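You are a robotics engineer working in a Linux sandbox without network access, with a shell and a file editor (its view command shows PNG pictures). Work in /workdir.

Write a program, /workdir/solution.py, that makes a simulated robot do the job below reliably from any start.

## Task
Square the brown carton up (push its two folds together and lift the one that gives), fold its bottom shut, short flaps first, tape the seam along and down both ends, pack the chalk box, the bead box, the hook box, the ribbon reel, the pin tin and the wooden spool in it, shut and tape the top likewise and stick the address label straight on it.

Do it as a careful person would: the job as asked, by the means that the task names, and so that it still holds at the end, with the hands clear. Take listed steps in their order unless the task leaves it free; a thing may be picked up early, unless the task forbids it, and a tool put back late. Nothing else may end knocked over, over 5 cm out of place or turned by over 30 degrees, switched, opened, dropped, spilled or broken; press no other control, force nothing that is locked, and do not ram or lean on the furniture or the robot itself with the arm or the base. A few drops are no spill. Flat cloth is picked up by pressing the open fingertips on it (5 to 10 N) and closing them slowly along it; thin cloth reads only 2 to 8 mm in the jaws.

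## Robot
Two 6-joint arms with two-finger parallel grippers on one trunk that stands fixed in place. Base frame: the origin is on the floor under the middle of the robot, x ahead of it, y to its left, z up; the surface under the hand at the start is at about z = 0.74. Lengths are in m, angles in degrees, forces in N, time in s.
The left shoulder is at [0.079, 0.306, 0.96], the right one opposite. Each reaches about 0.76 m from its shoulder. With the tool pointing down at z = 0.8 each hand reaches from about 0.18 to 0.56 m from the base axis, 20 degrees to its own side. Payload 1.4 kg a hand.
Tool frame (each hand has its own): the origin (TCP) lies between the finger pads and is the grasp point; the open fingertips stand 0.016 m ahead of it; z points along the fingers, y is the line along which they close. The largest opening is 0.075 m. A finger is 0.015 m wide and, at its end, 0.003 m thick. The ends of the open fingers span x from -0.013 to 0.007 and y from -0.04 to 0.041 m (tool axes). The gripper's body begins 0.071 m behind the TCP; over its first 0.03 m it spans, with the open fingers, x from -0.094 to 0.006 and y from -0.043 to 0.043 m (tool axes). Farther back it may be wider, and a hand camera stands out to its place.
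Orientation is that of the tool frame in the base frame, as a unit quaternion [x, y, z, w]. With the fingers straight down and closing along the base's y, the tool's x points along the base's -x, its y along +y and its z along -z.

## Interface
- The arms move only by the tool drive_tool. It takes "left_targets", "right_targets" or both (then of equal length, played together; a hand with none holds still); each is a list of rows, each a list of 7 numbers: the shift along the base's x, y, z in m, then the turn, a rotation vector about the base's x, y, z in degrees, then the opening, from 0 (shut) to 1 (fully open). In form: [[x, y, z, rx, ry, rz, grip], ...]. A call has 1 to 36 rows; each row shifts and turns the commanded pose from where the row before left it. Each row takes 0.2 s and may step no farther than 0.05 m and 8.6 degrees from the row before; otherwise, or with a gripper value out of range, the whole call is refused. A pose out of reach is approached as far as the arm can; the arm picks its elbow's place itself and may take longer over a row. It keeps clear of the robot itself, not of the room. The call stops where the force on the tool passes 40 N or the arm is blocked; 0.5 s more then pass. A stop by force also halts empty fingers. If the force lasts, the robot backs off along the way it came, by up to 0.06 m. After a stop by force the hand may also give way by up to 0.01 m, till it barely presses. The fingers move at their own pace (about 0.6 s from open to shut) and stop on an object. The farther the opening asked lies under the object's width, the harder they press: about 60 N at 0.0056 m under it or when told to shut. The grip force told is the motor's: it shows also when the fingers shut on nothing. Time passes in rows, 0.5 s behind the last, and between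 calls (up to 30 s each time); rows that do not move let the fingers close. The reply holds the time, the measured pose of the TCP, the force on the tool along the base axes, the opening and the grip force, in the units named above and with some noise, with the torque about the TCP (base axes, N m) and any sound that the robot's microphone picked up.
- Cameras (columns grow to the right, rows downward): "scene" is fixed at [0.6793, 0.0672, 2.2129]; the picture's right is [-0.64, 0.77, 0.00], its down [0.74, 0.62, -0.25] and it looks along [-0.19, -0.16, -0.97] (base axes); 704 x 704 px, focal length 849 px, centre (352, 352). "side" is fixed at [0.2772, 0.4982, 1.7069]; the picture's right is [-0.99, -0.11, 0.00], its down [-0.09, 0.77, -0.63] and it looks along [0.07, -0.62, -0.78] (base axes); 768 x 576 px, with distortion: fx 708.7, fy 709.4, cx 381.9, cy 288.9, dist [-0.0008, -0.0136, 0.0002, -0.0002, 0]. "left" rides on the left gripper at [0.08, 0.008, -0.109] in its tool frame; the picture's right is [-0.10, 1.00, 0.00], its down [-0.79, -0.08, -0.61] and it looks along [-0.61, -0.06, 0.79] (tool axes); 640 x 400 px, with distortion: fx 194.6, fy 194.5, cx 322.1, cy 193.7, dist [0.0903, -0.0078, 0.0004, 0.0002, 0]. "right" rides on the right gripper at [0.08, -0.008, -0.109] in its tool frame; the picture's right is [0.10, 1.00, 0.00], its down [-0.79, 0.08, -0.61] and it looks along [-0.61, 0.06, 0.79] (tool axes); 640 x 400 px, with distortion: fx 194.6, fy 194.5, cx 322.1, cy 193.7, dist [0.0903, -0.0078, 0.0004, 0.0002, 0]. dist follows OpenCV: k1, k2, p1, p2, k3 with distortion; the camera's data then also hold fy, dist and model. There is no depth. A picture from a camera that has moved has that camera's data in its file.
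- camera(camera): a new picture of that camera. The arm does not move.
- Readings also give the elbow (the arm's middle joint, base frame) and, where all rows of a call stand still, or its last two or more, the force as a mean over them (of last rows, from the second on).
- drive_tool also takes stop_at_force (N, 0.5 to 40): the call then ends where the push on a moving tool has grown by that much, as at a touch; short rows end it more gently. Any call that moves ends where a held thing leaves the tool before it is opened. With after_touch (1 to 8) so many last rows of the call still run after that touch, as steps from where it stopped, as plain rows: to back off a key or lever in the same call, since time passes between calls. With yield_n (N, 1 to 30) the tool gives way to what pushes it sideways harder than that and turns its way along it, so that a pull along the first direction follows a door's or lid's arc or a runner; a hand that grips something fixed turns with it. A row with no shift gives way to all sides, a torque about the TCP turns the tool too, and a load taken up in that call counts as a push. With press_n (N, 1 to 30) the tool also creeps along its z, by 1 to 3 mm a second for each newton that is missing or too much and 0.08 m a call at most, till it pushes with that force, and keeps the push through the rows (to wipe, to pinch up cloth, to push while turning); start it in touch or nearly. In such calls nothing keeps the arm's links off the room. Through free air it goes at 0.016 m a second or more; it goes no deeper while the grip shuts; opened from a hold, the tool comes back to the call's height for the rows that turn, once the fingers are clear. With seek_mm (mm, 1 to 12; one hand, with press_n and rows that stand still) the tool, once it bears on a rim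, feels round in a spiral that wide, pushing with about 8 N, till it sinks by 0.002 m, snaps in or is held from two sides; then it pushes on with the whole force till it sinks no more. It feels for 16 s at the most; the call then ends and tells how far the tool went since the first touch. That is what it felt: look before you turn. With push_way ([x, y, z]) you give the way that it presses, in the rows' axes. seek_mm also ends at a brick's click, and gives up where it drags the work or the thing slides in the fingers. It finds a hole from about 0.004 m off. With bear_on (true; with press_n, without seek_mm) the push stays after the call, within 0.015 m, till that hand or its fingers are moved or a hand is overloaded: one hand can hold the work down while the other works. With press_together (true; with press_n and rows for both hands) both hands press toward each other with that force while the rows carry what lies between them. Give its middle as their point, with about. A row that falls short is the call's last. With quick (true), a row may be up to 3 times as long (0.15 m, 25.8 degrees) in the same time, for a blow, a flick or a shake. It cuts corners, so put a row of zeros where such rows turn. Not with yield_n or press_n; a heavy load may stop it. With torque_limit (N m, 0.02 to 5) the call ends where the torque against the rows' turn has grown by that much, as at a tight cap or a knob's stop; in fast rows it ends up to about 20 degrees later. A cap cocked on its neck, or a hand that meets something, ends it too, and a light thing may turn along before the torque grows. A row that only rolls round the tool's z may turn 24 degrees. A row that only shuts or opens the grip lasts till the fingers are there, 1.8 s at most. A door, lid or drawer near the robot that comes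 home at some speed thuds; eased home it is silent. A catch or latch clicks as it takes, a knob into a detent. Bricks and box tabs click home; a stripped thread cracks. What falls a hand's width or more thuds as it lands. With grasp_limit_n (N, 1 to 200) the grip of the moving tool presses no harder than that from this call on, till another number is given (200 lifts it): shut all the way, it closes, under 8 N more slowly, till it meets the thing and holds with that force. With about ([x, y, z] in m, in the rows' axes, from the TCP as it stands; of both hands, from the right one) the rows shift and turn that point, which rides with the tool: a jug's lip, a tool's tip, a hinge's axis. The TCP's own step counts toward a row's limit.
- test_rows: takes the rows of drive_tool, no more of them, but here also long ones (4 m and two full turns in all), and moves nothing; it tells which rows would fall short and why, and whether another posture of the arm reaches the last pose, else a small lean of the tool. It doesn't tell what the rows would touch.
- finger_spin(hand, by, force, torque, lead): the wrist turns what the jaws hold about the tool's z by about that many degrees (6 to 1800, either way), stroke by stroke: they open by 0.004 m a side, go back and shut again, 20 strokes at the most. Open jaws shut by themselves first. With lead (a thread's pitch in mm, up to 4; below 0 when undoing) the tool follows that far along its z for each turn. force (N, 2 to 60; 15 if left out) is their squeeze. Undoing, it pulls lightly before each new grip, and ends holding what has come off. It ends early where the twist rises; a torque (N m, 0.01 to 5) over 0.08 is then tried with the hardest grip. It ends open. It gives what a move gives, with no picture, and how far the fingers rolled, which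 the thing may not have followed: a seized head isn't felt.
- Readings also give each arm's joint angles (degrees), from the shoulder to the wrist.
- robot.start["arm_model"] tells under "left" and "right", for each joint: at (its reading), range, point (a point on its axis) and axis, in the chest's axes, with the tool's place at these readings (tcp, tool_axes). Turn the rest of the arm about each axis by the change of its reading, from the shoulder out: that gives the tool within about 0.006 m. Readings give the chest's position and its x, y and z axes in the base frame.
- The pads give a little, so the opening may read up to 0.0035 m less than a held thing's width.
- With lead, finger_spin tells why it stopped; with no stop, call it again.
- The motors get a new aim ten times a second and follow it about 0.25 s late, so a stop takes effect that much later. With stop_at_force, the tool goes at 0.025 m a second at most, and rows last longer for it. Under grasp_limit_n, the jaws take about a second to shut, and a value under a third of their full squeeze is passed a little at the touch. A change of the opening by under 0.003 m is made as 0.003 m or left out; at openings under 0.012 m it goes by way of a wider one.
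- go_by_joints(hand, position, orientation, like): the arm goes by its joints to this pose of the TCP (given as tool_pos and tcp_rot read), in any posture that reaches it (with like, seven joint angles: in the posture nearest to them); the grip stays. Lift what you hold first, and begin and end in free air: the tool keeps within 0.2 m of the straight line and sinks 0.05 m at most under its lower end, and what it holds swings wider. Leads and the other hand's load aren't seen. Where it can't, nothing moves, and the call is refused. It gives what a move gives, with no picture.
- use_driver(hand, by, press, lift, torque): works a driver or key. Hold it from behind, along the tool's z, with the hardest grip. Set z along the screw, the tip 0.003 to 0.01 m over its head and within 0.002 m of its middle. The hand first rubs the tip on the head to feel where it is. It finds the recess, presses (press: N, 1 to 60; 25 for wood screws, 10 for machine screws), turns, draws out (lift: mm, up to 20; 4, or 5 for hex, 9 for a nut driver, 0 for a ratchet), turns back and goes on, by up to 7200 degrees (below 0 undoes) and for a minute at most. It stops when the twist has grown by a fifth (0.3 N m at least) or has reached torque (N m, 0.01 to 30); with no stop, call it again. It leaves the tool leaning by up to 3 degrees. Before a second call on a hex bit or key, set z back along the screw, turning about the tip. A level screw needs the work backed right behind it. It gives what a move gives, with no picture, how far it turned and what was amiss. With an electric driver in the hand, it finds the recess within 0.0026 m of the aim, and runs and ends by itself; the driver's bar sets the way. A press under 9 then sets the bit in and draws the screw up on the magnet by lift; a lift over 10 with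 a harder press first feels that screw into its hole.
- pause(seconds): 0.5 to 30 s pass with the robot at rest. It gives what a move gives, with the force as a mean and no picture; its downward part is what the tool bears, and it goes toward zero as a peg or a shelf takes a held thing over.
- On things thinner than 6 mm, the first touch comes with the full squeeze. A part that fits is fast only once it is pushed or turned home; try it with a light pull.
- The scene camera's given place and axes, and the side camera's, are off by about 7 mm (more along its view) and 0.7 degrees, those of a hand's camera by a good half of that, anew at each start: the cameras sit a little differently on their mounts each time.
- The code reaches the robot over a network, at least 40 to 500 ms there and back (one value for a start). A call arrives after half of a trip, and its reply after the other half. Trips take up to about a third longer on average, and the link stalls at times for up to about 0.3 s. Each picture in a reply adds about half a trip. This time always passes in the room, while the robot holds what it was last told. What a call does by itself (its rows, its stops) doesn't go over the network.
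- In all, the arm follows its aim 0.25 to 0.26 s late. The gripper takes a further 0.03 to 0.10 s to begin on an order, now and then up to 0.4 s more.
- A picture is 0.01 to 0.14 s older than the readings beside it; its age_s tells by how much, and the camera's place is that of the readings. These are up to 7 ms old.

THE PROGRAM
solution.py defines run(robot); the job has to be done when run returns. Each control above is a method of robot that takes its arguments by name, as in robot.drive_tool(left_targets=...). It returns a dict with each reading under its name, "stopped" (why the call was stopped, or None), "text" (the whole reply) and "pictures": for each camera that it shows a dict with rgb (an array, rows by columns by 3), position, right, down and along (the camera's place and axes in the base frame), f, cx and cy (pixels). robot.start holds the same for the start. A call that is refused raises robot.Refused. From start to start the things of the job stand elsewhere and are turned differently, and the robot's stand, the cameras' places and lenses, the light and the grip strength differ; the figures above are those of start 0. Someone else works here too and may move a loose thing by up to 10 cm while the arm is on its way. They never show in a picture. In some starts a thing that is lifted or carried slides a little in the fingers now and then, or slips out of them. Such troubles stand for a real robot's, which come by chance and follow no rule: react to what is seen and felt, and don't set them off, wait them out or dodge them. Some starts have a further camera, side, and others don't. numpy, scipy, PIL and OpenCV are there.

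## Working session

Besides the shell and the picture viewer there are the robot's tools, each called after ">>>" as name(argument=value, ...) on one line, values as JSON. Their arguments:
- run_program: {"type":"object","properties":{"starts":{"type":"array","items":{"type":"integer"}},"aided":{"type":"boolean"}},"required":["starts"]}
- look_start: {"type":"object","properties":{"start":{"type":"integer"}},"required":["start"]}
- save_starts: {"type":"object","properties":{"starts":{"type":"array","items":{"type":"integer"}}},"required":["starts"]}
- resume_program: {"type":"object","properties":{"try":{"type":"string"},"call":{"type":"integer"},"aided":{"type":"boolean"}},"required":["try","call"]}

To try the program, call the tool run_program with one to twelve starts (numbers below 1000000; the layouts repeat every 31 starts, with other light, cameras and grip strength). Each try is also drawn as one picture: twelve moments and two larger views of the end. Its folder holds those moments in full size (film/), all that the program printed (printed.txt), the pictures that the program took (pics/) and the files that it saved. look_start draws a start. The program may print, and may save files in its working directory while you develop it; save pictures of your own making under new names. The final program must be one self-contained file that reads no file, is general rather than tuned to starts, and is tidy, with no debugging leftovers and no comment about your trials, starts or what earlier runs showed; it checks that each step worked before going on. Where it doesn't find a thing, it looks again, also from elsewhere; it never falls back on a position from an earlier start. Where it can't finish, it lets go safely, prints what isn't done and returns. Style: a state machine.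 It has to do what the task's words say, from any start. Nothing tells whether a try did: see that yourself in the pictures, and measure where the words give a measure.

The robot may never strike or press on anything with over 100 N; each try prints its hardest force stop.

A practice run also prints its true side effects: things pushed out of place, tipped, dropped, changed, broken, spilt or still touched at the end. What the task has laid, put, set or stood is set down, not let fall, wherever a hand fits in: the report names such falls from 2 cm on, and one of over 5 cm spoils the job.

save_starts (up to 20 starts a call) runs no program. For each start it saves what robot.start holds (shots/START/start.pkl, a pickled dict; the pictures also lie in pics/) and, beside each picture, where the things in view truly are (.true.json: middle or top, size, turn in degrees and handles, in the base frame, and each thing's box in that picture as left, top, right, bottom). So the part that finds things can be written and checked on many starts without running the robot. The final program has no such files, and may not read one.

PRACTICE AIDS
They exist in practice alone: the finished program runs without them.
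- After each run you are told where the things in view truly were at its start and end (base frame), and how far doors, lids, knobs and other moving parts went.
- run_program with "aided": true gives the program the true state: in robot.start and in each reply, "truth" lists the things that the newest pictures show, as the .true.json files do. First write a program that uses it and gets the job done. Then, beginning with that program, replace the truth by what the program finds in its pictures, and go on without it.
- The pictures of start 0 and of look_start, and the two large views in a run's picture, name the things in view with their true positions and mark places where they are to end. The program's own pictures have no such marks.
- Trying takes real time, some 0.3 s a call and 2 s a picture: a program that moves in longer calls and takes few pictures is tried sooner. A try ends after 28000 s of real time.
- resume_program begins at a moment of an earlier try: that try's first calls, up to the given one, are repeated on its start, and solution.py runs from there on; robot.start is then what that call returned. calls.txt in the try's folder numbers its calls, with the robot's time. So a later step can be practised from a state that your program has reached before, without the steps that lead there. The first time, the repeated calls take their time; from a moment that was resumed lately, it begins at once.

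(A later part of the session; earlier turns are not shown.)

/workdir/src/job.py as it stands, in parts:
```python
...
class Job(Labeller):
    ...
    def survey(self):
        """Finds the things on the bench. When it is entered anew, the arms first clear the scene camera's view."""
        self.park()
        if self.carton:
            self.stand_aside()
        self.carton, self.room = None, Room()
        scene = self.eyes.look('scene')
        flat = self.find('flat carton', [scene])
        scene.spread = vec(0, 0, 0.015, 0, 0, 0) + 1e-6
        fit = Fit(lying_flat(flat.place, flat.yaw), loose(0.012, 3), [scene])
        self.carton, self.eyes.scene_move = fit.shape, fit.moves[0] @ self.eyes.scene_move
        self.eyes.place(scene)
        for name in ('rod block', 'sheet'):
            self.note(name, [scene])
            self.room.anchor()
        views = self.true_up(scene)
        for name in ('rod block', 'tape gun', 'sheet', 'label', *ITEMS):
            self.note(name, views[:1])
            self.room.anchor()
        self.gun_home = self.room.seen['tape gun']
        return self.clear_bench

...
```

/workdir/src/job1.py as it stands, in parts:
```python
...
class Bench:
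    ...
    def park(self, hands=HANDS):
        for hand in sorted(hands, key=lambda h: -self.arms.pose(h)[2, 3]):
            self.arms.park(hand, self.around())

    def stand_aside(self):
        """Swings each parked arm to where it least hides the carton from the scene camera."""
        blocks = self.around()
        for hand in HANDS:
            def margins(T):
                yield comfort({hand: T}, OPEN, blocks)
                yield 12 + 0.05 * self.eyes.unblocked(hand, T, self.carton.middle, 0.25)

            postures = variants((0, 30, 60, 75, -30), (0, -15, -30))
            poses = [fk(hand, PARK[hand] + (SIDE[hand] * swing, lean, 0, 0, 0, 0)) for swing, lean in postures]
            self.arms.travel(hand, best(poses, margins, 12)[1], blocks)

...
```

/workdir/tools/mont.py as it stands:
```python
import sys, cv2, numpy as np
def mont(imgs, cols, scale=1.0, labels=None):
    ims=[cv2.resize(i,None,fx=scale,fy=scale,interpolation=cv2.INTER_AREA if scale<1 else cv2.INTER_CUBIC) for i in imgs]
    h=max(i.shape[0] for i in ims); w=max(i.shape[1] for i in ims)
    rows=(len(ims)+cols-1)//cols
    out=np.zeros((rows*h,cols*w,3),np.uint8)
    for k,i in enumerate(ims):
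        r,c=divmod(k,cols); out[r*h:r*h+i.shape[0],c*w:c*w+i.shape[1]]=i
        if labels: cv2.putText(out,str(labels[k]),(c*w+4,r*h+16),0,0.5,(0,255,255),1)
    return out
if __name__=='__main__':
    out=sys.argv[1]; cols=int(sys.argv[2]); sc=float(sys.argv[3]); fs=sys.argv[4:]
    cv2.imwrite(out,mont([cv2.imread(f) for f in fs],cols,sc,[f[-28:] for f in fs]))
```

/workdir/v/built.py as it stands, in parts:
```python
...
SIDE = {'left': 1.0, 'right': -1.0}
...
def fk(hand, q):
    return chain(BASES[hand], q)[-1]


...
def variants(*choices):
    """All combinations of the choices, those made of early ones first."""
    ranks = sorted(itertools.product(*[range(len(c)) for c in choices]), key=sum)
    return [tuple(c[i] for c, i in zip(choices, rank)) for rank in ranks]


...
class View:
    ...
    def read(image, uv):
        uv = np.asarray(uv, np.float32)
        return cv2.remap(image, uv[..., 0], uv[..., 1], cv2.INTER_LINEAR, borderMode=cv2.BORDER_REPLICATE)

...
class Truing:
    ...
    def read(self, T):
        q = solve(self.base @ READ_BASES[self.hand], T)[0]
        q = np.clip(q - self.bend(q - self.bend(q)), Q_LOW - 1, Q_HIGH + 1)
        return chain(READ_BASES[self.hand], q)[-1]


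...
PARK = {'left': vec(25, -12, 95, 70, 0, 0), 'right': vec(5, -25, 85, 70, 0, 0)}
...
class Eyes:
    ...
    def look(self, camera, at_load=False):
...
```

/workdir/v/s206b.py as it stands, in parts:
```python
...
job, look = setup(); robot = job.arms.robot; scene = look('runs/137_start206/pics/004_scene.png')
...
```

```bash
cd /workdir && python3 - <<'E'
def sub(f, a, b):
    s = open(f).read(); assert s.count(a) == 1, (f, a, s.count(a)); open(f, 'w').write(s.replace(a, b))
sub('src/job.py', '''        scene = self.eyes.look('scene')
        flat = ''', '''        scene = self.eyes.look('scene')
        self.park()
        flat = ''')
sub('src/job1.py', '''            postures = variants((0, 30, 60, 75, -30), (0, -15, -30))
            poses = [fk(hand, PARK[hand] + (SIDE[hand] * swing, lean, 0, 0, 0, 0)) for swing, lean in postures]
''', '''            poses = [fk(hand, PARK[hand] + (SIDE[hand] * swing, 0, 0, 0, 0, 0)) for swing in (0, 30, -30, 50, -45, 70)]
''')
E
python3 tools/build.py && cp v/built.py solution.py && cp solution.py bak/solution138.py
export OMP_NUM_THREADS=1 OPENBLAS_NUM_THREADS=1
(timeout 45 python3 v/dry.py 1 3 > v/o1.txt 2>&1 & timeout 40 python3 v/s206b.py solution.py; wait); cut -c1-300 v/o1.txt; diff bak/solution134.py solution.py
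```

```text
/workdir/v/built.py 3472 lines; longest 161
[ 0.436 -0.474  0.748] 0.6306555867195129
drive {'left_targets': 1}
drive {'right_targets': 6}
parked shows 0.7886904761904762
{'left': array([ 25., -12.,  95.,  70.,   0.,  -0.]), 'right': array([ 50., -25.,  85.,  70.,   0.,  -0.])} aside shows 1.0 [-148.  -88.   21.  -88.  -88. -118.] [148. 118. 175.  88.  88. 118.] [18.0, 17.999999999999943]
again 0.8451959018905958 0.8563608908850067 0.00024881099274181835 [-0.019  0.005 -0.   ]
3 t1494 cpu30 lifts12  | Done.
2332a2333,2343
>     def stand_aside(self):
>         """Swings each parked arm to where it least hides the carton from the scene camera."""
>         blocks = self.around()
>         for hand in HANDS:
>             def margins(T):
>                 yield comfort({hand: T}, OPEN, blocks)
>                 yield 12 + 0.05 * self.eyes.unblocked(hand, T, self.carton.middle, 0.25)
> 
>             poses = [fk(hand, PARK[hand] + (SIDE[hand] * swing, 0, 0, 0, 0, 0)) for swing in (0, 30, -30, 50, -45, 70)]
>             self.arms.travel(hand, best(poses, margins, 12)[1], blocks)
> 
3145c3156
<         self.carton, self.room = None, Room()
---
>         """Finds the things on the bench. When it is entered anew, the arms first clear the scene camera's view."""
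3146a3158,3160
>         if self.carton:
>             self.stand_aside()
>         self.carton, self.room = None, Room()
3147a3162
>         self.park()
3218c3233,3234
<         if not (lying or askew or min(margins(C, self.room.blocks())) < self.least + 0.5):
---
>         overhangs = self.room.inland(C.middle) < WIDTH / 3
>         if not (lying or askew or overhangs or min(margins(C, self.room.blocks())) < self.least + 0.5):
3309c3325,3327
<         self.guesses = [self.carton, turned_over(self.carton)]
---
>         """Swings the carton onto its side. It may also roll on, till it stands on its bottom."""
>         C = self.carton
>         self.guesses = [C, turned_over(C), upright(C.middle - WIDTH * C.f, C.yaw, True)]
3418c3436
<         if state in (self.fold_short, self.crease_short, self.fetch) and max(C.flaps[k] for k in 'NF') < 10:
---
>         if state in (self.fold_short, self.crease_short, self.lay_on_side, self.fetch) and max(C.flaps[k] for k in 'NF') < 10:
```

```bash
cd /workdir; cmp solution.py bak/solution138.py && echo same; ls -d runs/13[7-9]* | tail -8; pgrep -af robot_link | head
```

```text
same
runs/137_start208
runs/137_start209
runs/137_start210
runs/137_start211
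runs/137_start212
runs/137_start213
runs/137_start214
runs/137_start230
```

>>> run_program(starts=[206,212,215,216,217])

```text
start 206: the program ran to its end; ended at 1638 s after 907 calls; force stops 0; side effects: none; picture: runs/138_start206/film.png
truly, at the start (base frame, m): brown carton middle [0.434, -0.304, 0.742], turned -83.0 degrees; chalk box middle [0.377, -0.077, 0.752], turned 72.0 degrees; brown carton inside top [0.39, -0.31, 0.818], turned -83.0 degrees; bead box middle [0.5, -0.135, 0.757], turned 103.0 degrees; hook box middle [0.453, 0.055, 0.75], turned 10.0 degrees; ribbon reel middle [0.25, 0.123, 0.754], turned 52.0 degrees; pin tin middle [0.335, 0.068, 0.753], turned -117.0 degrees; wooden spool middle [0.367, -0.147, 0.76], turned 89.0 degrees; address label middle [0.571, 0.019, 0.815], turned -90.0 degrees; cone holder middle [0.292, 0.376, 0.757], turned -93.0 degrees; cone holder middle [0.289, 0.316, 0.757], turned -93.0 degrees; felt pad middle [0.296, 0.452, 0.744], turned -93.0 degrees; thread guide bar middle [0.382, 0.412, 0.746], turned -93.0 degrees; cone holder middle [0.287, 0.256, 0.757], turned -93.0 degrees; spool rod middle [0.377, 0.197, 0.794], turned -93.0 degrees; felt pad middle [0.3, 0.535, 0.744], turned -93.0 degrees
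truly, at the end (base frame, m): brown carton middle [0.537, -0.214, 0.792], turned -57.0 degrees; chalk box middle [0.539, -0.288, 0.759], turned 113.0 degrees; brown carton inside top [0.473, -0.256, 0.748], turned -57.0 degrees; bead box middle [0.508, -0.233, 0.76], turned 120.0 degrees; hook box middle [0.468, -0.181, 0.757], turned 134.0 degrees; pin tin middle [0.484, -0.311, 0.76], turned -152.0 degrees; wooden spool middle [0.459, -0.273, 0.764], turned -73.0 degrees; address label middle [0.447, -0.276, 0.846], turned -148.0 degrees; cone holder middle [0.292, 0.376, 0.757], turned -93.0 degrees; felt pad middle [0.296, 0.452, 0.744], turned -93.0 degrees; cone holder middle [0.289, 0.316, 0.757], turned -93.0 degrees; thread guide bar middle [0.382, 0.412, 0.746], turned -93.0 degrees; felt pad middle [0.3, 0.535, 0.744], turned -93.0 degrees; cone holder middle [0.287, 0.256, 0.757], turned -93.0 degrees; spool rod middle [0.377, 0.197, 0.794], turned -93.0 degrees; brown carton back top flap middle [0.443, -0.281, 0.843], turned to 90.2 degrees (shut 90.0, open 0.0)
truly, parts that move: brown carton front bottom flap turns from 90 (shut) to 0 (open) degrees: 0 at the start, -4 to 90.3 on the way, 90 at the end; brown carton left bottom flap turns from 90 (shut) to 0 (open) degrees: 0 at the start, -0.5 to 165.6 on the way, 89.7 at the end; brown carton left wall turns from 90 (shut) to 0 (open) degrees: 2 at the start, 2 to 89.7 on the way, 87.9 at the end; brown carton back bottom flap turns from 90 (shut) to 0 (open) degrees: 0 at the start, -5.9 to 90.3 on the way, 90 at the end; brown carton back wall turns from 90 (shut) to 0 (open) degrees: 178 at the start, 90.3 to 178 on the way, 92.1 at the end; brown carton left top flap turns from 90 (shut) to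 0 (open) degrees: 0 at the start, -0.5 to 146.7 on the way, 89.9 at the end; brown carton front top flap turns from 90 (shut) to 0 (open) degrees: 0 at the start, -0.9 to 88.9 on the way, 88.8 at the end; brown carton back top flap turns from 90 (shut) to 0 (open) degrees: 0 at the start, -0.6 to 90.3 on the way, 90.2 at the end
Trouble in survey: the views of the carton do not agree
Trouble in clear_bench: the fingers missed the wooden spool
Trouble in clear_bench: the wooden spool is not where it was seen
Done.

start 212: the program ran to its end; ended at 1692 s after 845 calls; force stops 0; side effects: none; picture: runs/138_start212/film.png
truly, at the start (base frame, m): brown carton middle [0.514, -0.123, 0.742], turned -71.0 degrees; chalk box middle [0.561, 0.165, 0.752], turned -84.0 degrees; brown carton inside top [0.472, -0.137, 0.818], turned -71.0 degrees; bead box middle [0.672, 0.031, 0.757], turned 155.0 degrees; hook box middle [0.406, 0.134, 0.75], turned -99.0 degrees; ribbon reel middle [0.476, 0.052, 0.754], turned 141.0 degrees; pin tin middle [0.384, 0.023, 0.753], turned -94.0 degrees; wooden spool middle [0.425, 0.269, 0.76], turned -8.0 degrees; address label middle [0.646, 0.175, 0.815], turned -88.0 degrees; brown carton left bottom flap middle [0.422, -0.117, 0.748], turned to 0.0 degrees (shut 90.0, open 0.0); brown carton front bottom flap middle [0.43, -0.151, 0.742], turned to 0.0 degrees (shut 90.0, open 0.0); brown carton back bottom flap middle [0.478, -0.293, 0.751], turned to 0.0 degrees (shut 90.0, open 0.0); brown carton left wall middle [0.503, -0.089, 0.748], turned to 2.0 degrees (shut 90.0, open 0.0); cone holder middle [0.398, 0.32, 0.757], turned -92.0 degrees; brown carton back wall middle [0.562, -0.265, 0.751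], turned to 178.0 degrees (shut 90.0, open 0.0); spool rod middle [0.491, 0.322, 0.794], turned -92.0 degrees
truly, at the end (base frame, m): brown carton middle [0.589, -0.178, 0.792], turned -52.0 degrees; chalk box middle [0.597, -0.247, 0.759], turned 120.0 degrees; bead box middle [0.564, -0.201, 0.76], turned 120.0 degrees; hook box middle [0.515, -0.152, 0.757], turned 130.0 degrees; ribbon reel middle [0.479, -0.2, 0.761], turned -101.0 degrees; pin tin middle [0.546, -0.285, 0.76], turned -99.0 degrees; wooden spool middle [0.513, -0.244, 0.764], turned 94.0 degrees; address label middle [0.507, -0.247, 0.845], turned -144.0 degrees; cone holder middle [0.403, 0.44, 0.757], turned -92.0 degrees; cone holder middle [0.4, 0.38, 0.757], turned -92.0 degrees; cone holder middle [0.405, 0.5, 0.757], turned -92.0 degrees; spool rod middle [0.491, 0.322, 0.794], turned -92.0 degrees; cone holder middle [0.398, 0.32, 0.757], turned -92.0 degrees; spool rod middle [0.533, 0.32, 0.794], turned -92.0 degrees; thread guide bar middle [0.494, 0.537, 0.746], turned -92.0 degrees; spool rod middle [0.575, 0.318, 0.794], turned -92.0 degrees
truly, parts that move: brown carton left bottom flap turns from 90 (shut) to 0 (open) degrees: 0 at the start, -1.5 to 166.5 on the way, 89.7 at the end; brown carton front bottom flap turns from 90 (shut) to 0 (open) degrees: 0 at the start, -2 to 90.3 on the way, 90 at the end; brown carton back bottom flap turns from 90 (shut) to 0 (open) degrees: 0 at the start, -2.2 to 90.3 on the way, 90 at the end; brown carton left wall turns from 90 (shut) to 0 (open) degrees: 2 at the start, 2 to 90.1 on the way, 88.6 at the end; brown carton back wall turns from 90 (shut) to 0 (open) degrees: 178 at the start, 89.9 to 178 on the way, 91.4 at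 the end; brown carton left top flap turns from 90 (shut) to 0 (open) degrees: 0 at the start, -0.8 to 146.6 on the way, 90 at the end; brown carton front top flap turns from 90 (shut) to 0 (open) degrees: 0 at the start, -1.5 to 90.3 on the way, 90.2 at the end; brown carton back top flap turns from 90 (shut) to 0 (open) degrees: 0 at the start, 0 to 90.3 on the way, 90.3 at the end
Done.

start 215: the program ran to its end; ended at 1484 s after 909 calls; force stops 0; side effects: none; picture: runs/138_start215/film.png
truly, at the start (base frame, m): brown carton middle [0.469, -0.207, 0.742], turned -95.0 degrees; chalk box middle [0.336, 0.025, 0.752], turned 10.0 degrees; brown carton inside top [0.424, -0.203, 0.818], turned -95.0 degrees; bead box middle [0.465, 0.08, 0.757], turned -15.0 degrees; hook box middle [0.527, -0.059, 0.75], turned 70.0 degrees; ribbon reel middle [0.38, 0.096, 0.754], turned -91.0 degrees; pin tin middle [0.33, -0.055, 0.753], turned 93.0 degrees; wooden spool middle [0.49, 0.141, 0.76], turned 5.0 degrees; address label middle [0.668, 0.028, 0.815], turned -95.0 degrees; brown carton back bottom flap middle [0.368, -0.349, 0.751], turned to 0.0 degrees (shut 90.0, open 0.0); cone holder middle [0.399, 0.406, 0.757], turned -95.0 degrees; cone holder middle [0.394, 0.346, 0.757], turned -95.0 degrees; brown carton front bottom flap middle [0.38, -0.2, 0.742], turned to 0.0 degrees (shut 90.0, open 0.0); brown carton back wall middle [0.457, -0.356, 0.751], turned to 178.0 degrees (shut 90.0, open 0.0); brown carton left bottom flap middle [0.387, -0.165, 0.748], turned to 0.0 degrees (shut 90.0, open 0.0); felt pad middle [0.405, 0.481, 0.744], turned -95.0 degrees
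truly, at the end (base frame, m): brown carton middle [0.556, -0.172, 0.792], turned -52.0 degrees; chalk box middle [0.56, -0.243, 0.759], turned -56.0 degrees; brown carton inside top [0.495, -0.219, 0.748], turned -52.0 degrees; bead box middle [0.528, -0.197, 0.76], turned -58.0 degrees; hook box middle [0.485, -0.145, 0.757], turned -48.0 degrees; ribbon reel middle [0.45, -0.192, 0.761], turned 46.0 degrees; pin tin middle [0.51, -0.274, 0.76], turned 74.0 degrees; wooden spool middle [0.481, -0.234, 0.764], turned -60.0 degrees; address label middle [0.477, -0.245, 0.845], turned -143.0 degrees; cone holder middle [0.399, 0.406, 0.757], turned -95.0 degrees; cone holder middle [0.394, 0.346, 0.757], turned -95.0 degrees; felt pad middle [0.405, 0.481, 0.744], turned -95.0 degrees; cone holder middle [0.389, 0.286, 0.757], turned -95.0 degrees; thread guide bar middle [0.49, 0.439, 0.746], turned -95.0 degrees; spool rod middle [0.478, 0.224, 0.794], turned -95.0 degrees; cone holder middle [0.385, 0.226, 0.757], turned -95.0 degrees
truly, parts that move: brown carton back bottom flap turns from 90 (shut) to 0 (open) degrees: 0 at the start, -1.5 to 90.3 on the way, 90 at the end; brown carton front bottom flap turns from 90 (shut) to 0 (open) degrees: 0 at the start, -2.4 to 90.3 on the way, 90 at the end; brown carton back wall turns from 90 (shut) to 0 (open) degrees: 178 at the start, 89.9 to 178 on the way, 91.5 at the end; brown carton left bottom flap turns from 90 (shut) to 0 (open) degrees: 0 at the start, -1.8 to 166.5 on the way, 89.7 at the end; brown carton left wall turns from 90 (shut) to 0 (open) degrees: 2 at the start, 2 to 90.1 on the way, 88.5 at the end; brown carton left top flap turns from 90 (shut) to 0 (open) degrees: 0 at the start, -1.2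 to 146.5 on the way, 90 at the end; brown carton front top flap turns from 90 (shut) to 0 (open) degrees: 0 at the start, -1.5 to 90.3 on the way, 90.2 at the end; brown carton right bottom flap turns from 90 (shut) to 0 (open) degrees: -0 at the start, -0 to 162.8 on the way, 89.7 at the end
Trouble in fetch: the fingers missed the ribbon reel
Trouble in fetch: the ribbon reel is not where it was seen
Done.

start 216: the program ran to its end; ended at 1459 s after 914 calls; force stops 0; side effects: none; picture: runs/138_start216/film.png
truly, at the start (base frame, m): brown carton middle [0.396, 0.016, 0.742], turned -75.0 degrees; chalk box middle [0.246, 0.202, 0.752], turned -35.0 degrees; brown carton inside top [0.353, 0.005, 0.818], turned -75.0 degrees; bead box middle [0.58, 0.086, 0.757], turned -12.0 degrees; hook box middle [0.347, 0.19, 0.75], turned -86.0 degrees; ribbon reel middle [0.233, 0.282, 0.754], turned -96.0 degrees; pin tin middle [0.199, 0.035, 0.753], turned 58.0 degrees; wooden spool middle [0.342, 0.312, 0.76], turned -119.0 degrees; address label middle [0.534, 0.233, 0.815], turned -78.0 degrees; brown carton front bottom flap middle [0.311, -0.007, 0.742], turned to 0.0 degrees (shut 90.0, open 0.0); brown carton left bottom flap middle [0.305, 0.028, 0.748], turned to 0.0 degrees (shut 90.0, open 0.0); brown carton back bottom flap middle [0.35, -0.152, 0.751], turned to 0.0 degrees (shut 90.0, open 0.0); spool rod middle [0.336, 0.39, 0.794], turned -86.0 degrees; spool rod middle [0.378, 0.393, 0.794], turned -86.0 degrees; brown carton left wall middle [0.387, 0.05, 0.748], turned to 2.0 degrees (shut 90.0, open 0.0); spool rod middle [0.42, 0.396, 0.794], turned -86.0 degrees
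truly, at the end (base frame, m): brown carton middle [0.6, -0.209, 0.792], turned -52.0 degrees; chalk box middle [0.604, -0.283, 0.759], turned 122.0 degrees; brown carton inside top [0.54, -0.257, 0.748], turned -52.0 degrees; bead box middle [0.571, -0.229, 0.76], turned -55.0 degrees; hook box middle [0.528, -0.183, 0.757], turned -46.0 degrees; ribbon reel middle [0.491, -0.227, 0.761], turned -162.0 degrees; wooden spool middle [0.524, -0.272, 0.764], turned 9.0 degrees; address label middle [0.524, -0.285, 0.845], turned -142.0 degrees; spool rod middle [0.336, 0.39, 0.794], turned -86.0 degrees; spool rod middle [0.378, 0.393, 0.794], turned -86.0 degrees; spool rod middle [0.42, 0.396, 0.794], turned -86.0 degrees; thread mast middle [0.518, 0.402, 0.85], turned -86.0 degrees; spool rod middle [0.462, 0.398, 0.794], turned -86.0 degrees; cone holder middle [0.24, 0.439, 0.757], turned -86.0 degrees; cone holder middle [0.244, 0.379, 0.757], turned -86.0 degrees; rod block middle [0.431, 0.396, 0.754], turned -86.0 degrees
truly, parts that move: brown carton front bottom flap turns from 90 (shut) to 0 (open) degrees: 0 at the start, -3.3 to 90.3 on the way, 90 at the end; brown carton left bottom flap turns from 90 (shut) to 0 (open) degrees: 0 at the start, -2.2 to 163 on the way, 89.7 at the end; brown carton back bottom flap turns from 90 (shut) to 0 (open) degrees: 0 at the start, -2.3 to 90.3 on the way, 90 at the end; brown carton left wall turns from 90 (shut) to 0 (open) degrees: 2 at the start, 2 to 90 on the way, 88.6 at the end; brown carton back wall turns from 90 (shut) to 0 (open) degrees: 178 at the start, 90 to 178 on the way, 91.4 at the end; brown carton left top flap turns from 90 (shut) to 0 (open) degrees: 0 at the start, 0 to 146.6 on the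 way, 90 at the end; brown carton front top flap turns from 90 (shut) to 0 (open) degrees: 0 at the start, -1.5 to 90.3 on the way, 90.2 at the end; brown carton back top flap turns from 90 (shut) to 0 (open) degrees: 0 at the start, -0.1 to 90.3 on the way, 90.3 at the end
Trouble in survey: the pin tin was not found
Done.

start 217: the program ran to its end; ended at 1547 s after 881 calls; force stops 0; side effects: none; picture: runs/138_start217/film.png
truly, at the start (base frame, m): brown carton middle [0.423, -0.264, 0.742], turned -107.0 degrees; chalk box middle [0.294, -0.007, 0.752], turned 137.0 degrees; brown carton inside top [0.38, -0.251, 0.818], turned -107.0 degrees; bead box middle [0.376, -0.071, 0.757], turned 95.0 degrees; hook box middle [0.298, 0.081, 0.75], turned -151.0 degrees; ribbon reel middle [0.388, 0.104, 0.754], turned 149.0 degrees; pin tin middle [0.472, 0.024, 0.753], turned 16.0 degrees; wooden spool middle [0.301, -0.103, 0.76], turned 169.0 degrees; address label middle [0.65, -0.001, 0.815], turned -119.0 degrees; cone holder middle [0.348, 0.375, 0.757], turned -97.0 degrees; cone holder middle [0.341, 0.316, 0.757], turned -97.0 degrees; brown carton front bottom flap middle [0.338, -0.238, 0.742], turned to 0.0 degrees (shut 90.0, open 0.0); brown carton left bottom flap middle [0.352, -0.205, 0.748], turned to 0.0 degrees (shut 90.0, open 0.0); felt pad middle [0.357, 0.451, 0.744], turned -97.0 degrees; brown carton back bottom flap middle [0.294, -0.381, 0.751], turned to 0.0 degrees (shut 90.0, open 0.0); cone holder middle [0.334, 0.256, 0.757], turned -97.0 degrees
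truly, at the end (base frame, m): brown carton middle [0.541, -0.209, 0.792], turned -52.0 degrees; chalk box middle [0.551, -0.282, 0.759], turned 113.0 degrees; brown carton inside top [0.481, -0.256, 0.748], turned -52.0 degrees; bead box middle [0.51, -0.228, 0.76], turned 122.0 degrees; hook box middle [0.47, -0.179, 0.757], turned 130.0 degrees; ribbon reel middle [0.433, -0.225, 0.761], turned -61.0 degrees; pin tin middle [0.495, -0.309, 0.76], turned 170.0 degrees; wooden spool middle [0.461, -0.274, 0.764], turned -96.0 degrees; address label middle [0.462, -0.278, 0.845], turned -141.0 degrees; cone holder middle [0.348, 0.375, 0.757], turned -97.0 degrees; felt pad middle [0.357, 0.451, 0.744], turned -97.0 degrees; cone holder middle [0.341, 0.316, 0.757], turned -97.0 degrees; thread guide bar middle [0.44, 0.405, 0.746], turned -97.0 degrees; felt pad middle [0.367, 0.533, 0.744], turned -97.0 degrees; cone holder middle [0.334, 0.256, 0.757], turned -97.0 degrees; brown carton back top flap middle [0.453, -0.284, 0.843], turned to 90.3 degrees (shut 90.0, open 0.0)
truly, parts that move: brown carton front bottom flap turns from 90 (shut) to 0 (open) degrees: 0 at the start, -2.6 to 90.3 on the way, 90 at the end; brown carton left bottom flap turns from 90 (shut) to 0 (open) degrees: 0 at the start, -0.8 to 164.7 on the way, 89.7 at the end; brown carton back bottom flap turns from 90 (shut) to 0 (open) degrees: 0 at the start, -6.7 to 90.3 on the way, 90 at the end; brown carton left wall turns from 90 (shut) to 0 (open) degrees: 2 at the start, 2 to 90 on the way, 88 at the end; brown carton left top flap turns from 90 (shut) to 0 (open) degrees: 0 at the start, -0.2 to 146.6 on the way, 90 at the end; brown carton back wall turns from 90 (shut) to 0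 (open) degrees: 178 at the start, 89.7 to 178 on the way, 92 at the end; brown carton front top flap turns from 90 (shut) to 0 (open) degrees: 0 at the start, -0.4 to 90.3 on the way, 90.2 at the end; brown carton back top flap turns from 90 (shut) to 0 (open) degrees: 0 at the start, -0.5 to 90.3 on the way, 90.3 at the end
Trouble in fetch: the bead box is not where it was seen
Done.
```

```bash
cd /workdir; cat tools/ends.py tools/packed.py; python3 tools/ends.py 138 206 212 215 216 217 && cp v/a.png v/e138.png; python3 tools/ends.py 137 199 230 205 207 208 && cp v/a.png v/e137a.png;  python3 tools/ends.py 137 209 210 211 213 214 && cp v/a.png v/e137b.png; python3 tools/packed.py 138 206 216 && cp v/a.png v/p138.png; python3 tools/packed.py 137 199 207 208 && cp v/a.png v/p137.png
```

```text
"""ends.py RUN starts... : the last scene/left/right triple of each try"""
import sys,glob
from PIL import Image,ImageDraw
run=sys.argv[1]; S=sys.argv[2:]
W=Image.new('RGB',(1600,(len(S)+1)//2*250))
for i,s in enumerate(S):
    P=sorted(glob.glob(f'/workdir/runs/{run}_start{s}/pics/*.png'),key=lambda p:int(p.split('/')[-1].split('_')[0]))
    k=max(j for j in range(len(P)-2) if 'scene' in P[j] and 'left' in P[j+1] and 'right' in P[j+2])
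    for j in (1,2):
        im=Image.open(P[k+j]).convert('RGB').crop((120,20,520,270)); ImageDraw.Draw(im).text((3,3),s,fill='yellow'); W.paste(im,(i%2*800+(j-1)*400,i//2*250))
W.save('/workdir/v/a.png')
"""packed.py RUN starts... : the right hand's views into the carton before the last three items go in"""
import sys,glob,json
import numpy as np
from PIL import Image,ImageDraw
run=sys.argv[1]; S=sys.argv[2:]
W=Image.new('RGB',(4*400,len(S)*260))
for i,s in enumerate(S):
    P=sorted(glob.glob(f'/workdir/runs/{run}_start{s}/pics/*.png'),key=lambda p:int(p.split('/')[-1].split('_')[0]))
    K=[j+2 for j in range(len(P)-2) if 'scene' in P[j] and 'left' in P[j+1] and 'right' in P[j+2]]
    cam=lambda j: json.load(open(P[j][:-4]+'.json'))
    K=[j for j in K if cam(j)['position'][2]>1.07 and cam(j)['along'][2]<-0.8 and int(P[j].split('/')[-1].split('_')[0])<int(P[-1].split('/')[-1].split('_')[0])-150]
    for n,j in enumerate(K[-4:]):
        im=Image.open(P[j]).convert('RGB').crop((170,60,470,255)).resize((400,260),Image.LANCZOS)
        im=Image.fromarray((255*(np.asarray(im)/255)**0.7).astype('uint8'))
        ImageDraw.Draw(im).text((3,3),f'{s} {P[j].split("/")[-1]}',fill='red'); W.paste(im,(n*400,i*260))
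W.save('/workdir/v/a.png')
```

View /workdir/v/e138.png

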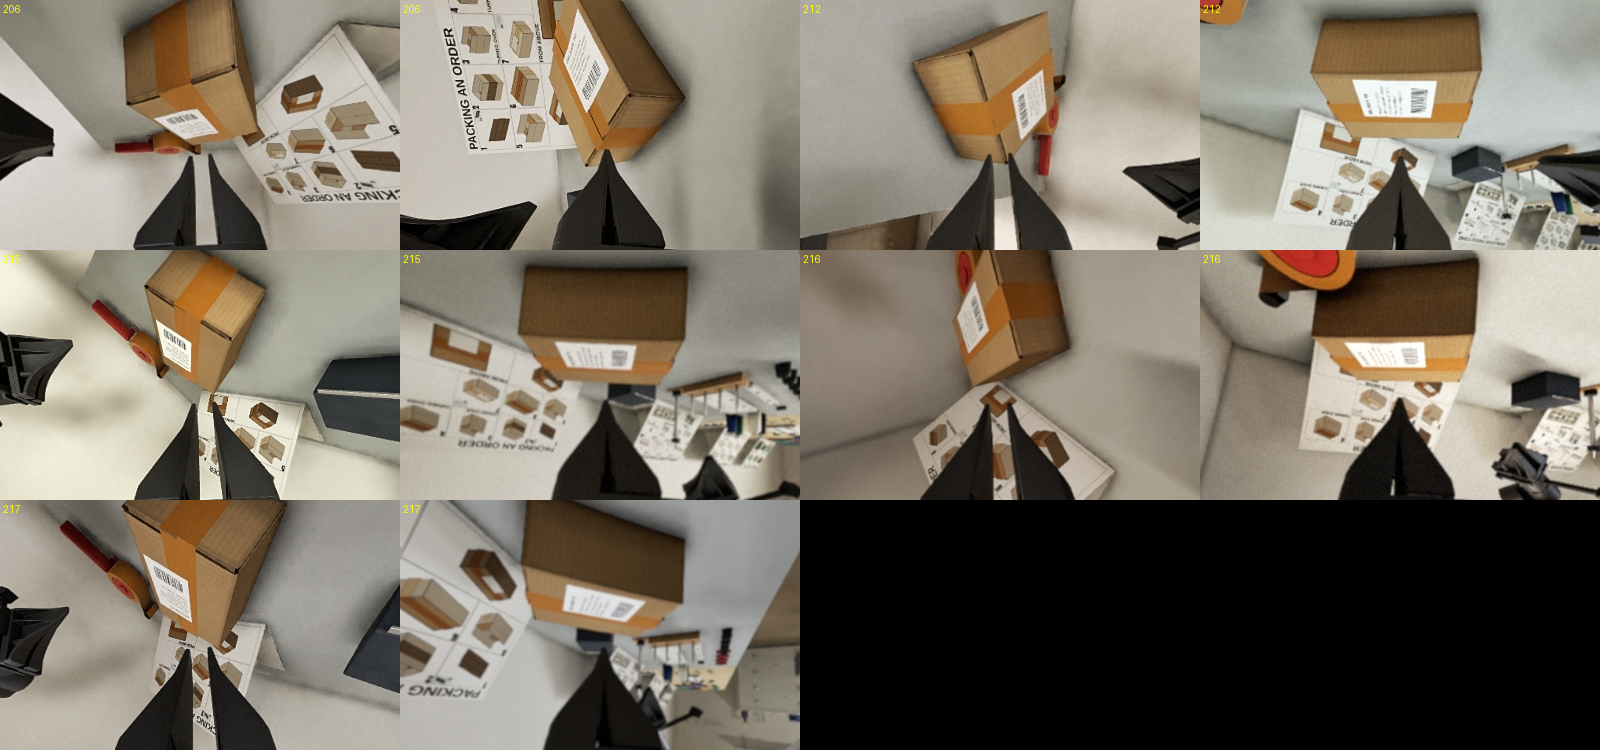

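View /workdir/v/e137a.png

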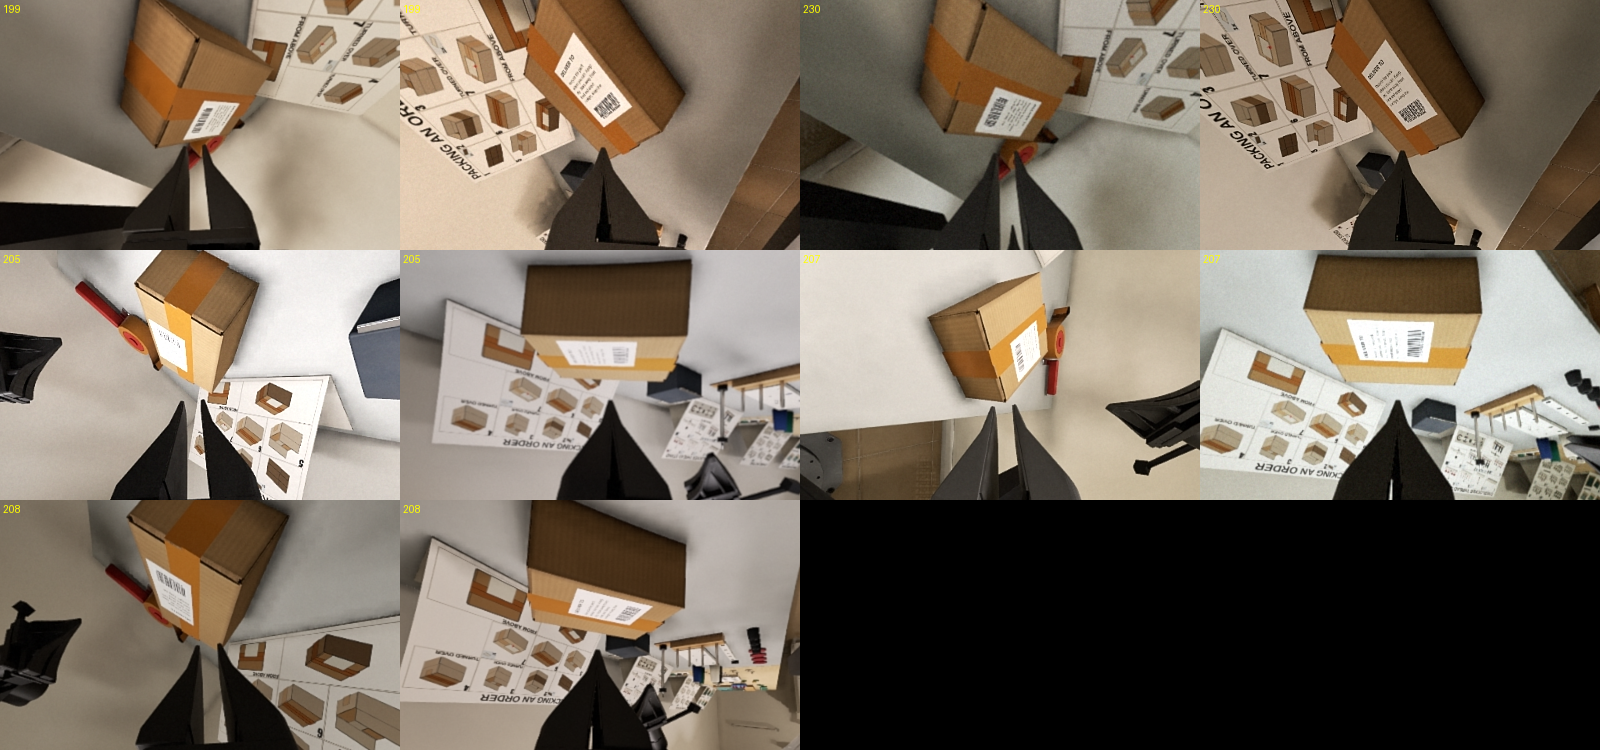

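View /workdir/v/e137b.png

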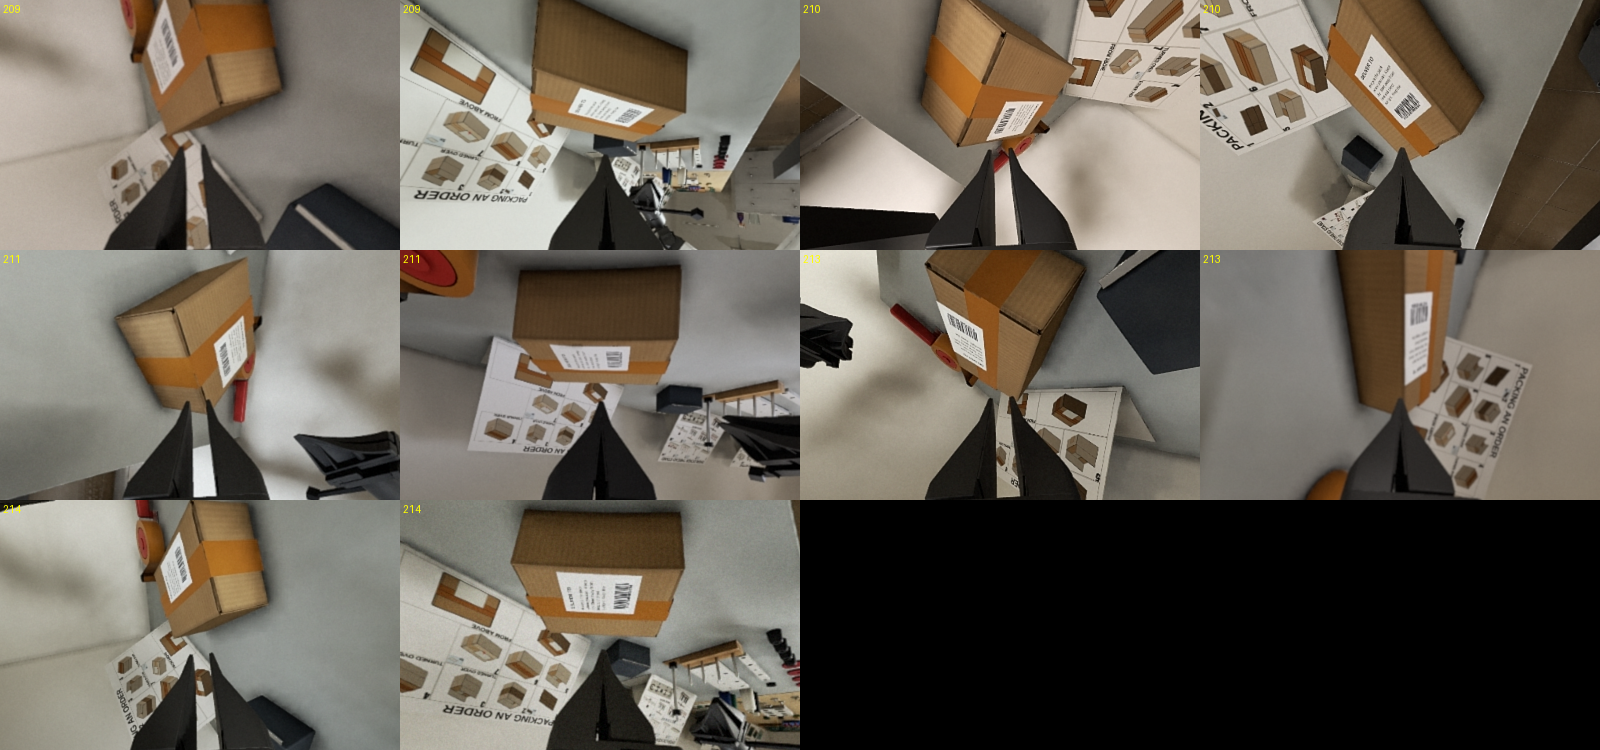

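View /workdir/v/p138.png

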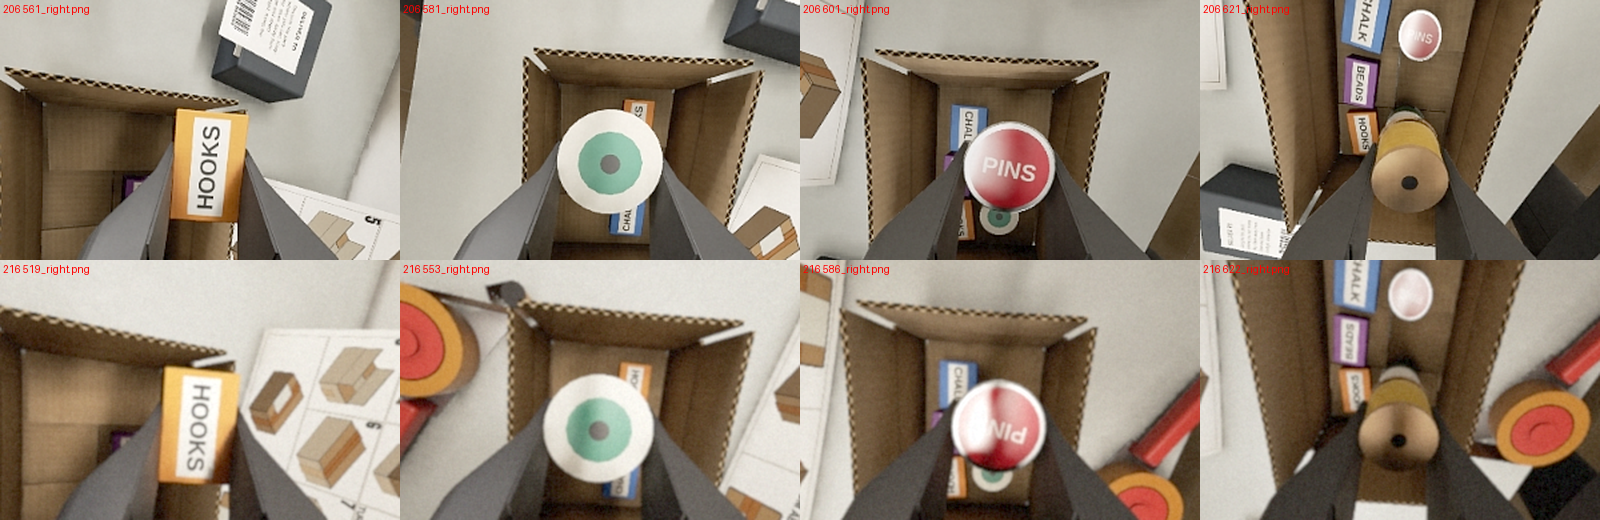

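View /workdir/v/p137.png

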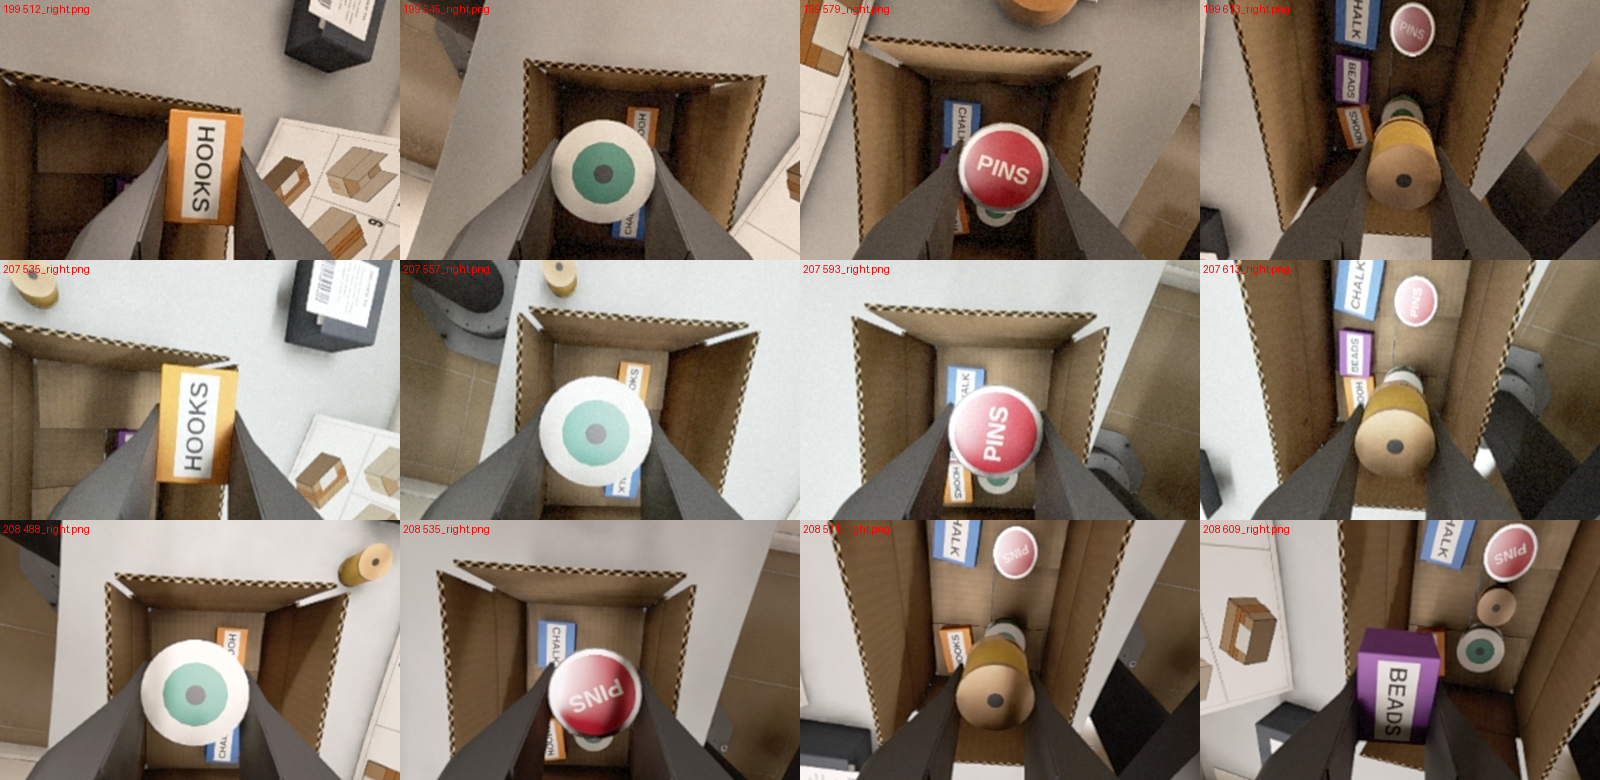

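View /workdir/runs/138_start212/film.png

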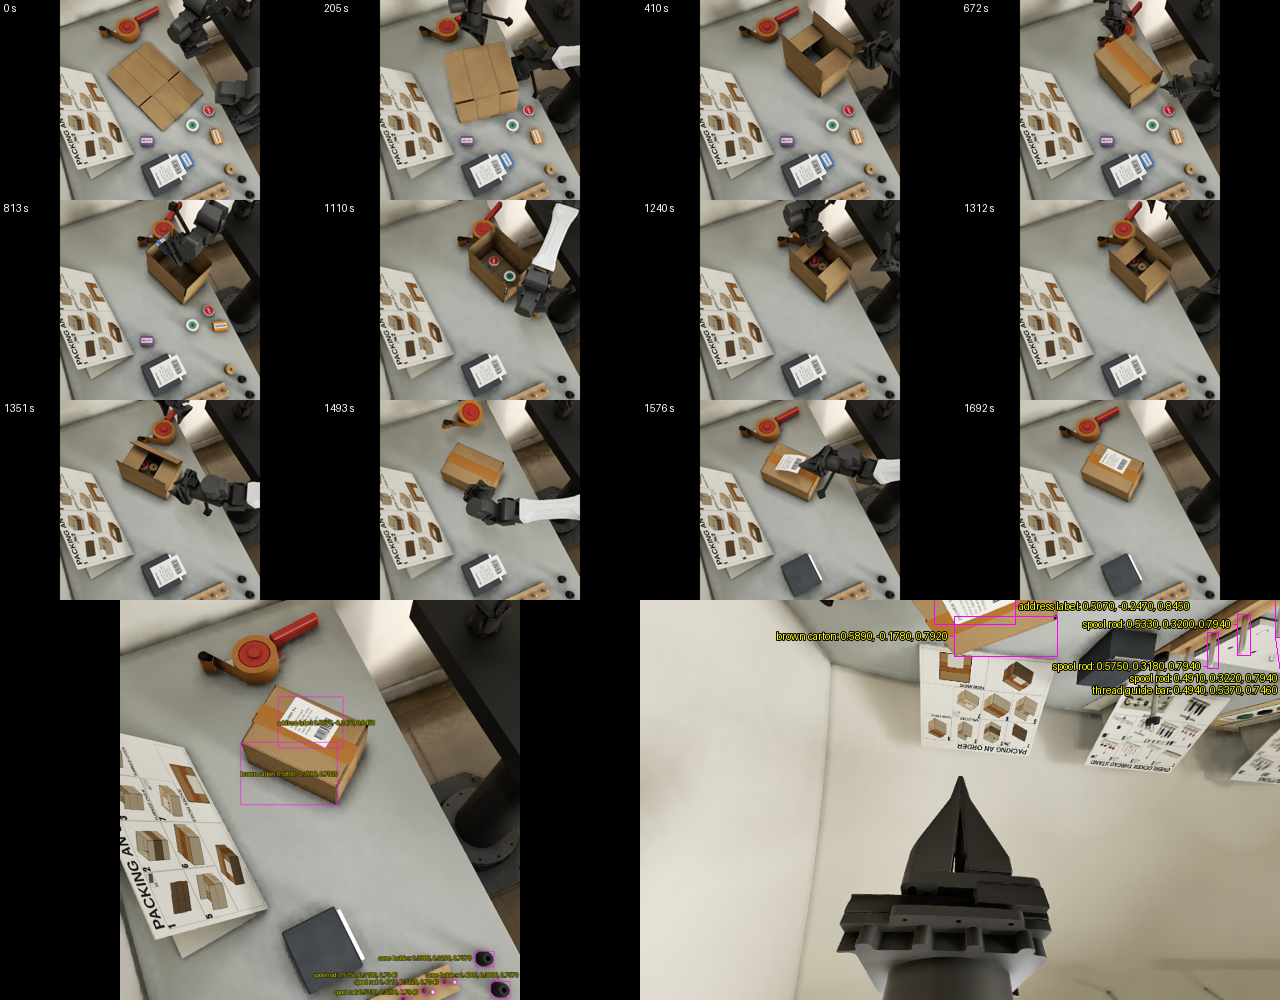

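```bash
cd /workdir; cmp solution.py runs/138_start217/solution.py && echo "same as the file that ran"; grep -n -E "^import|^from|open\(|pickle|truth|imwrite|start ?[0-9]+|TODO|debug" solution.py; grep -n "print(" solution.py; python3 tools/mont.py v/a.png 5 0.45 $(ls runs/138_start212/pics/*_scene.png | awk -F'[/_]' '$5+0>=355 && $5+0<=410' | sort | head -10)
```

```text
same as the file that ran
8:import collections
9:import copy
10:import functools
11:import itertools
12:import math
14:import cv2
15:import numpy as np
16:from scipy.spatial.transform import Rotation as Rot
1703:    def footprint(slot):
1709:        return max(height(footprint(slot), gap), height(fingers, gap + 0.007))
1715:        P, middle, up = footprint((x, y, 0)), vec(x, y, TABLE + 0.01), level((x, y, 0), 0.002)
3141:    print('Not done: %s.' % ', '.join(undone) if undone else 'Done.')
3445:                print('While letting go:', trouble)
3466:                print('Trouble in %s: %s' % (state.__name__, trouble))
```

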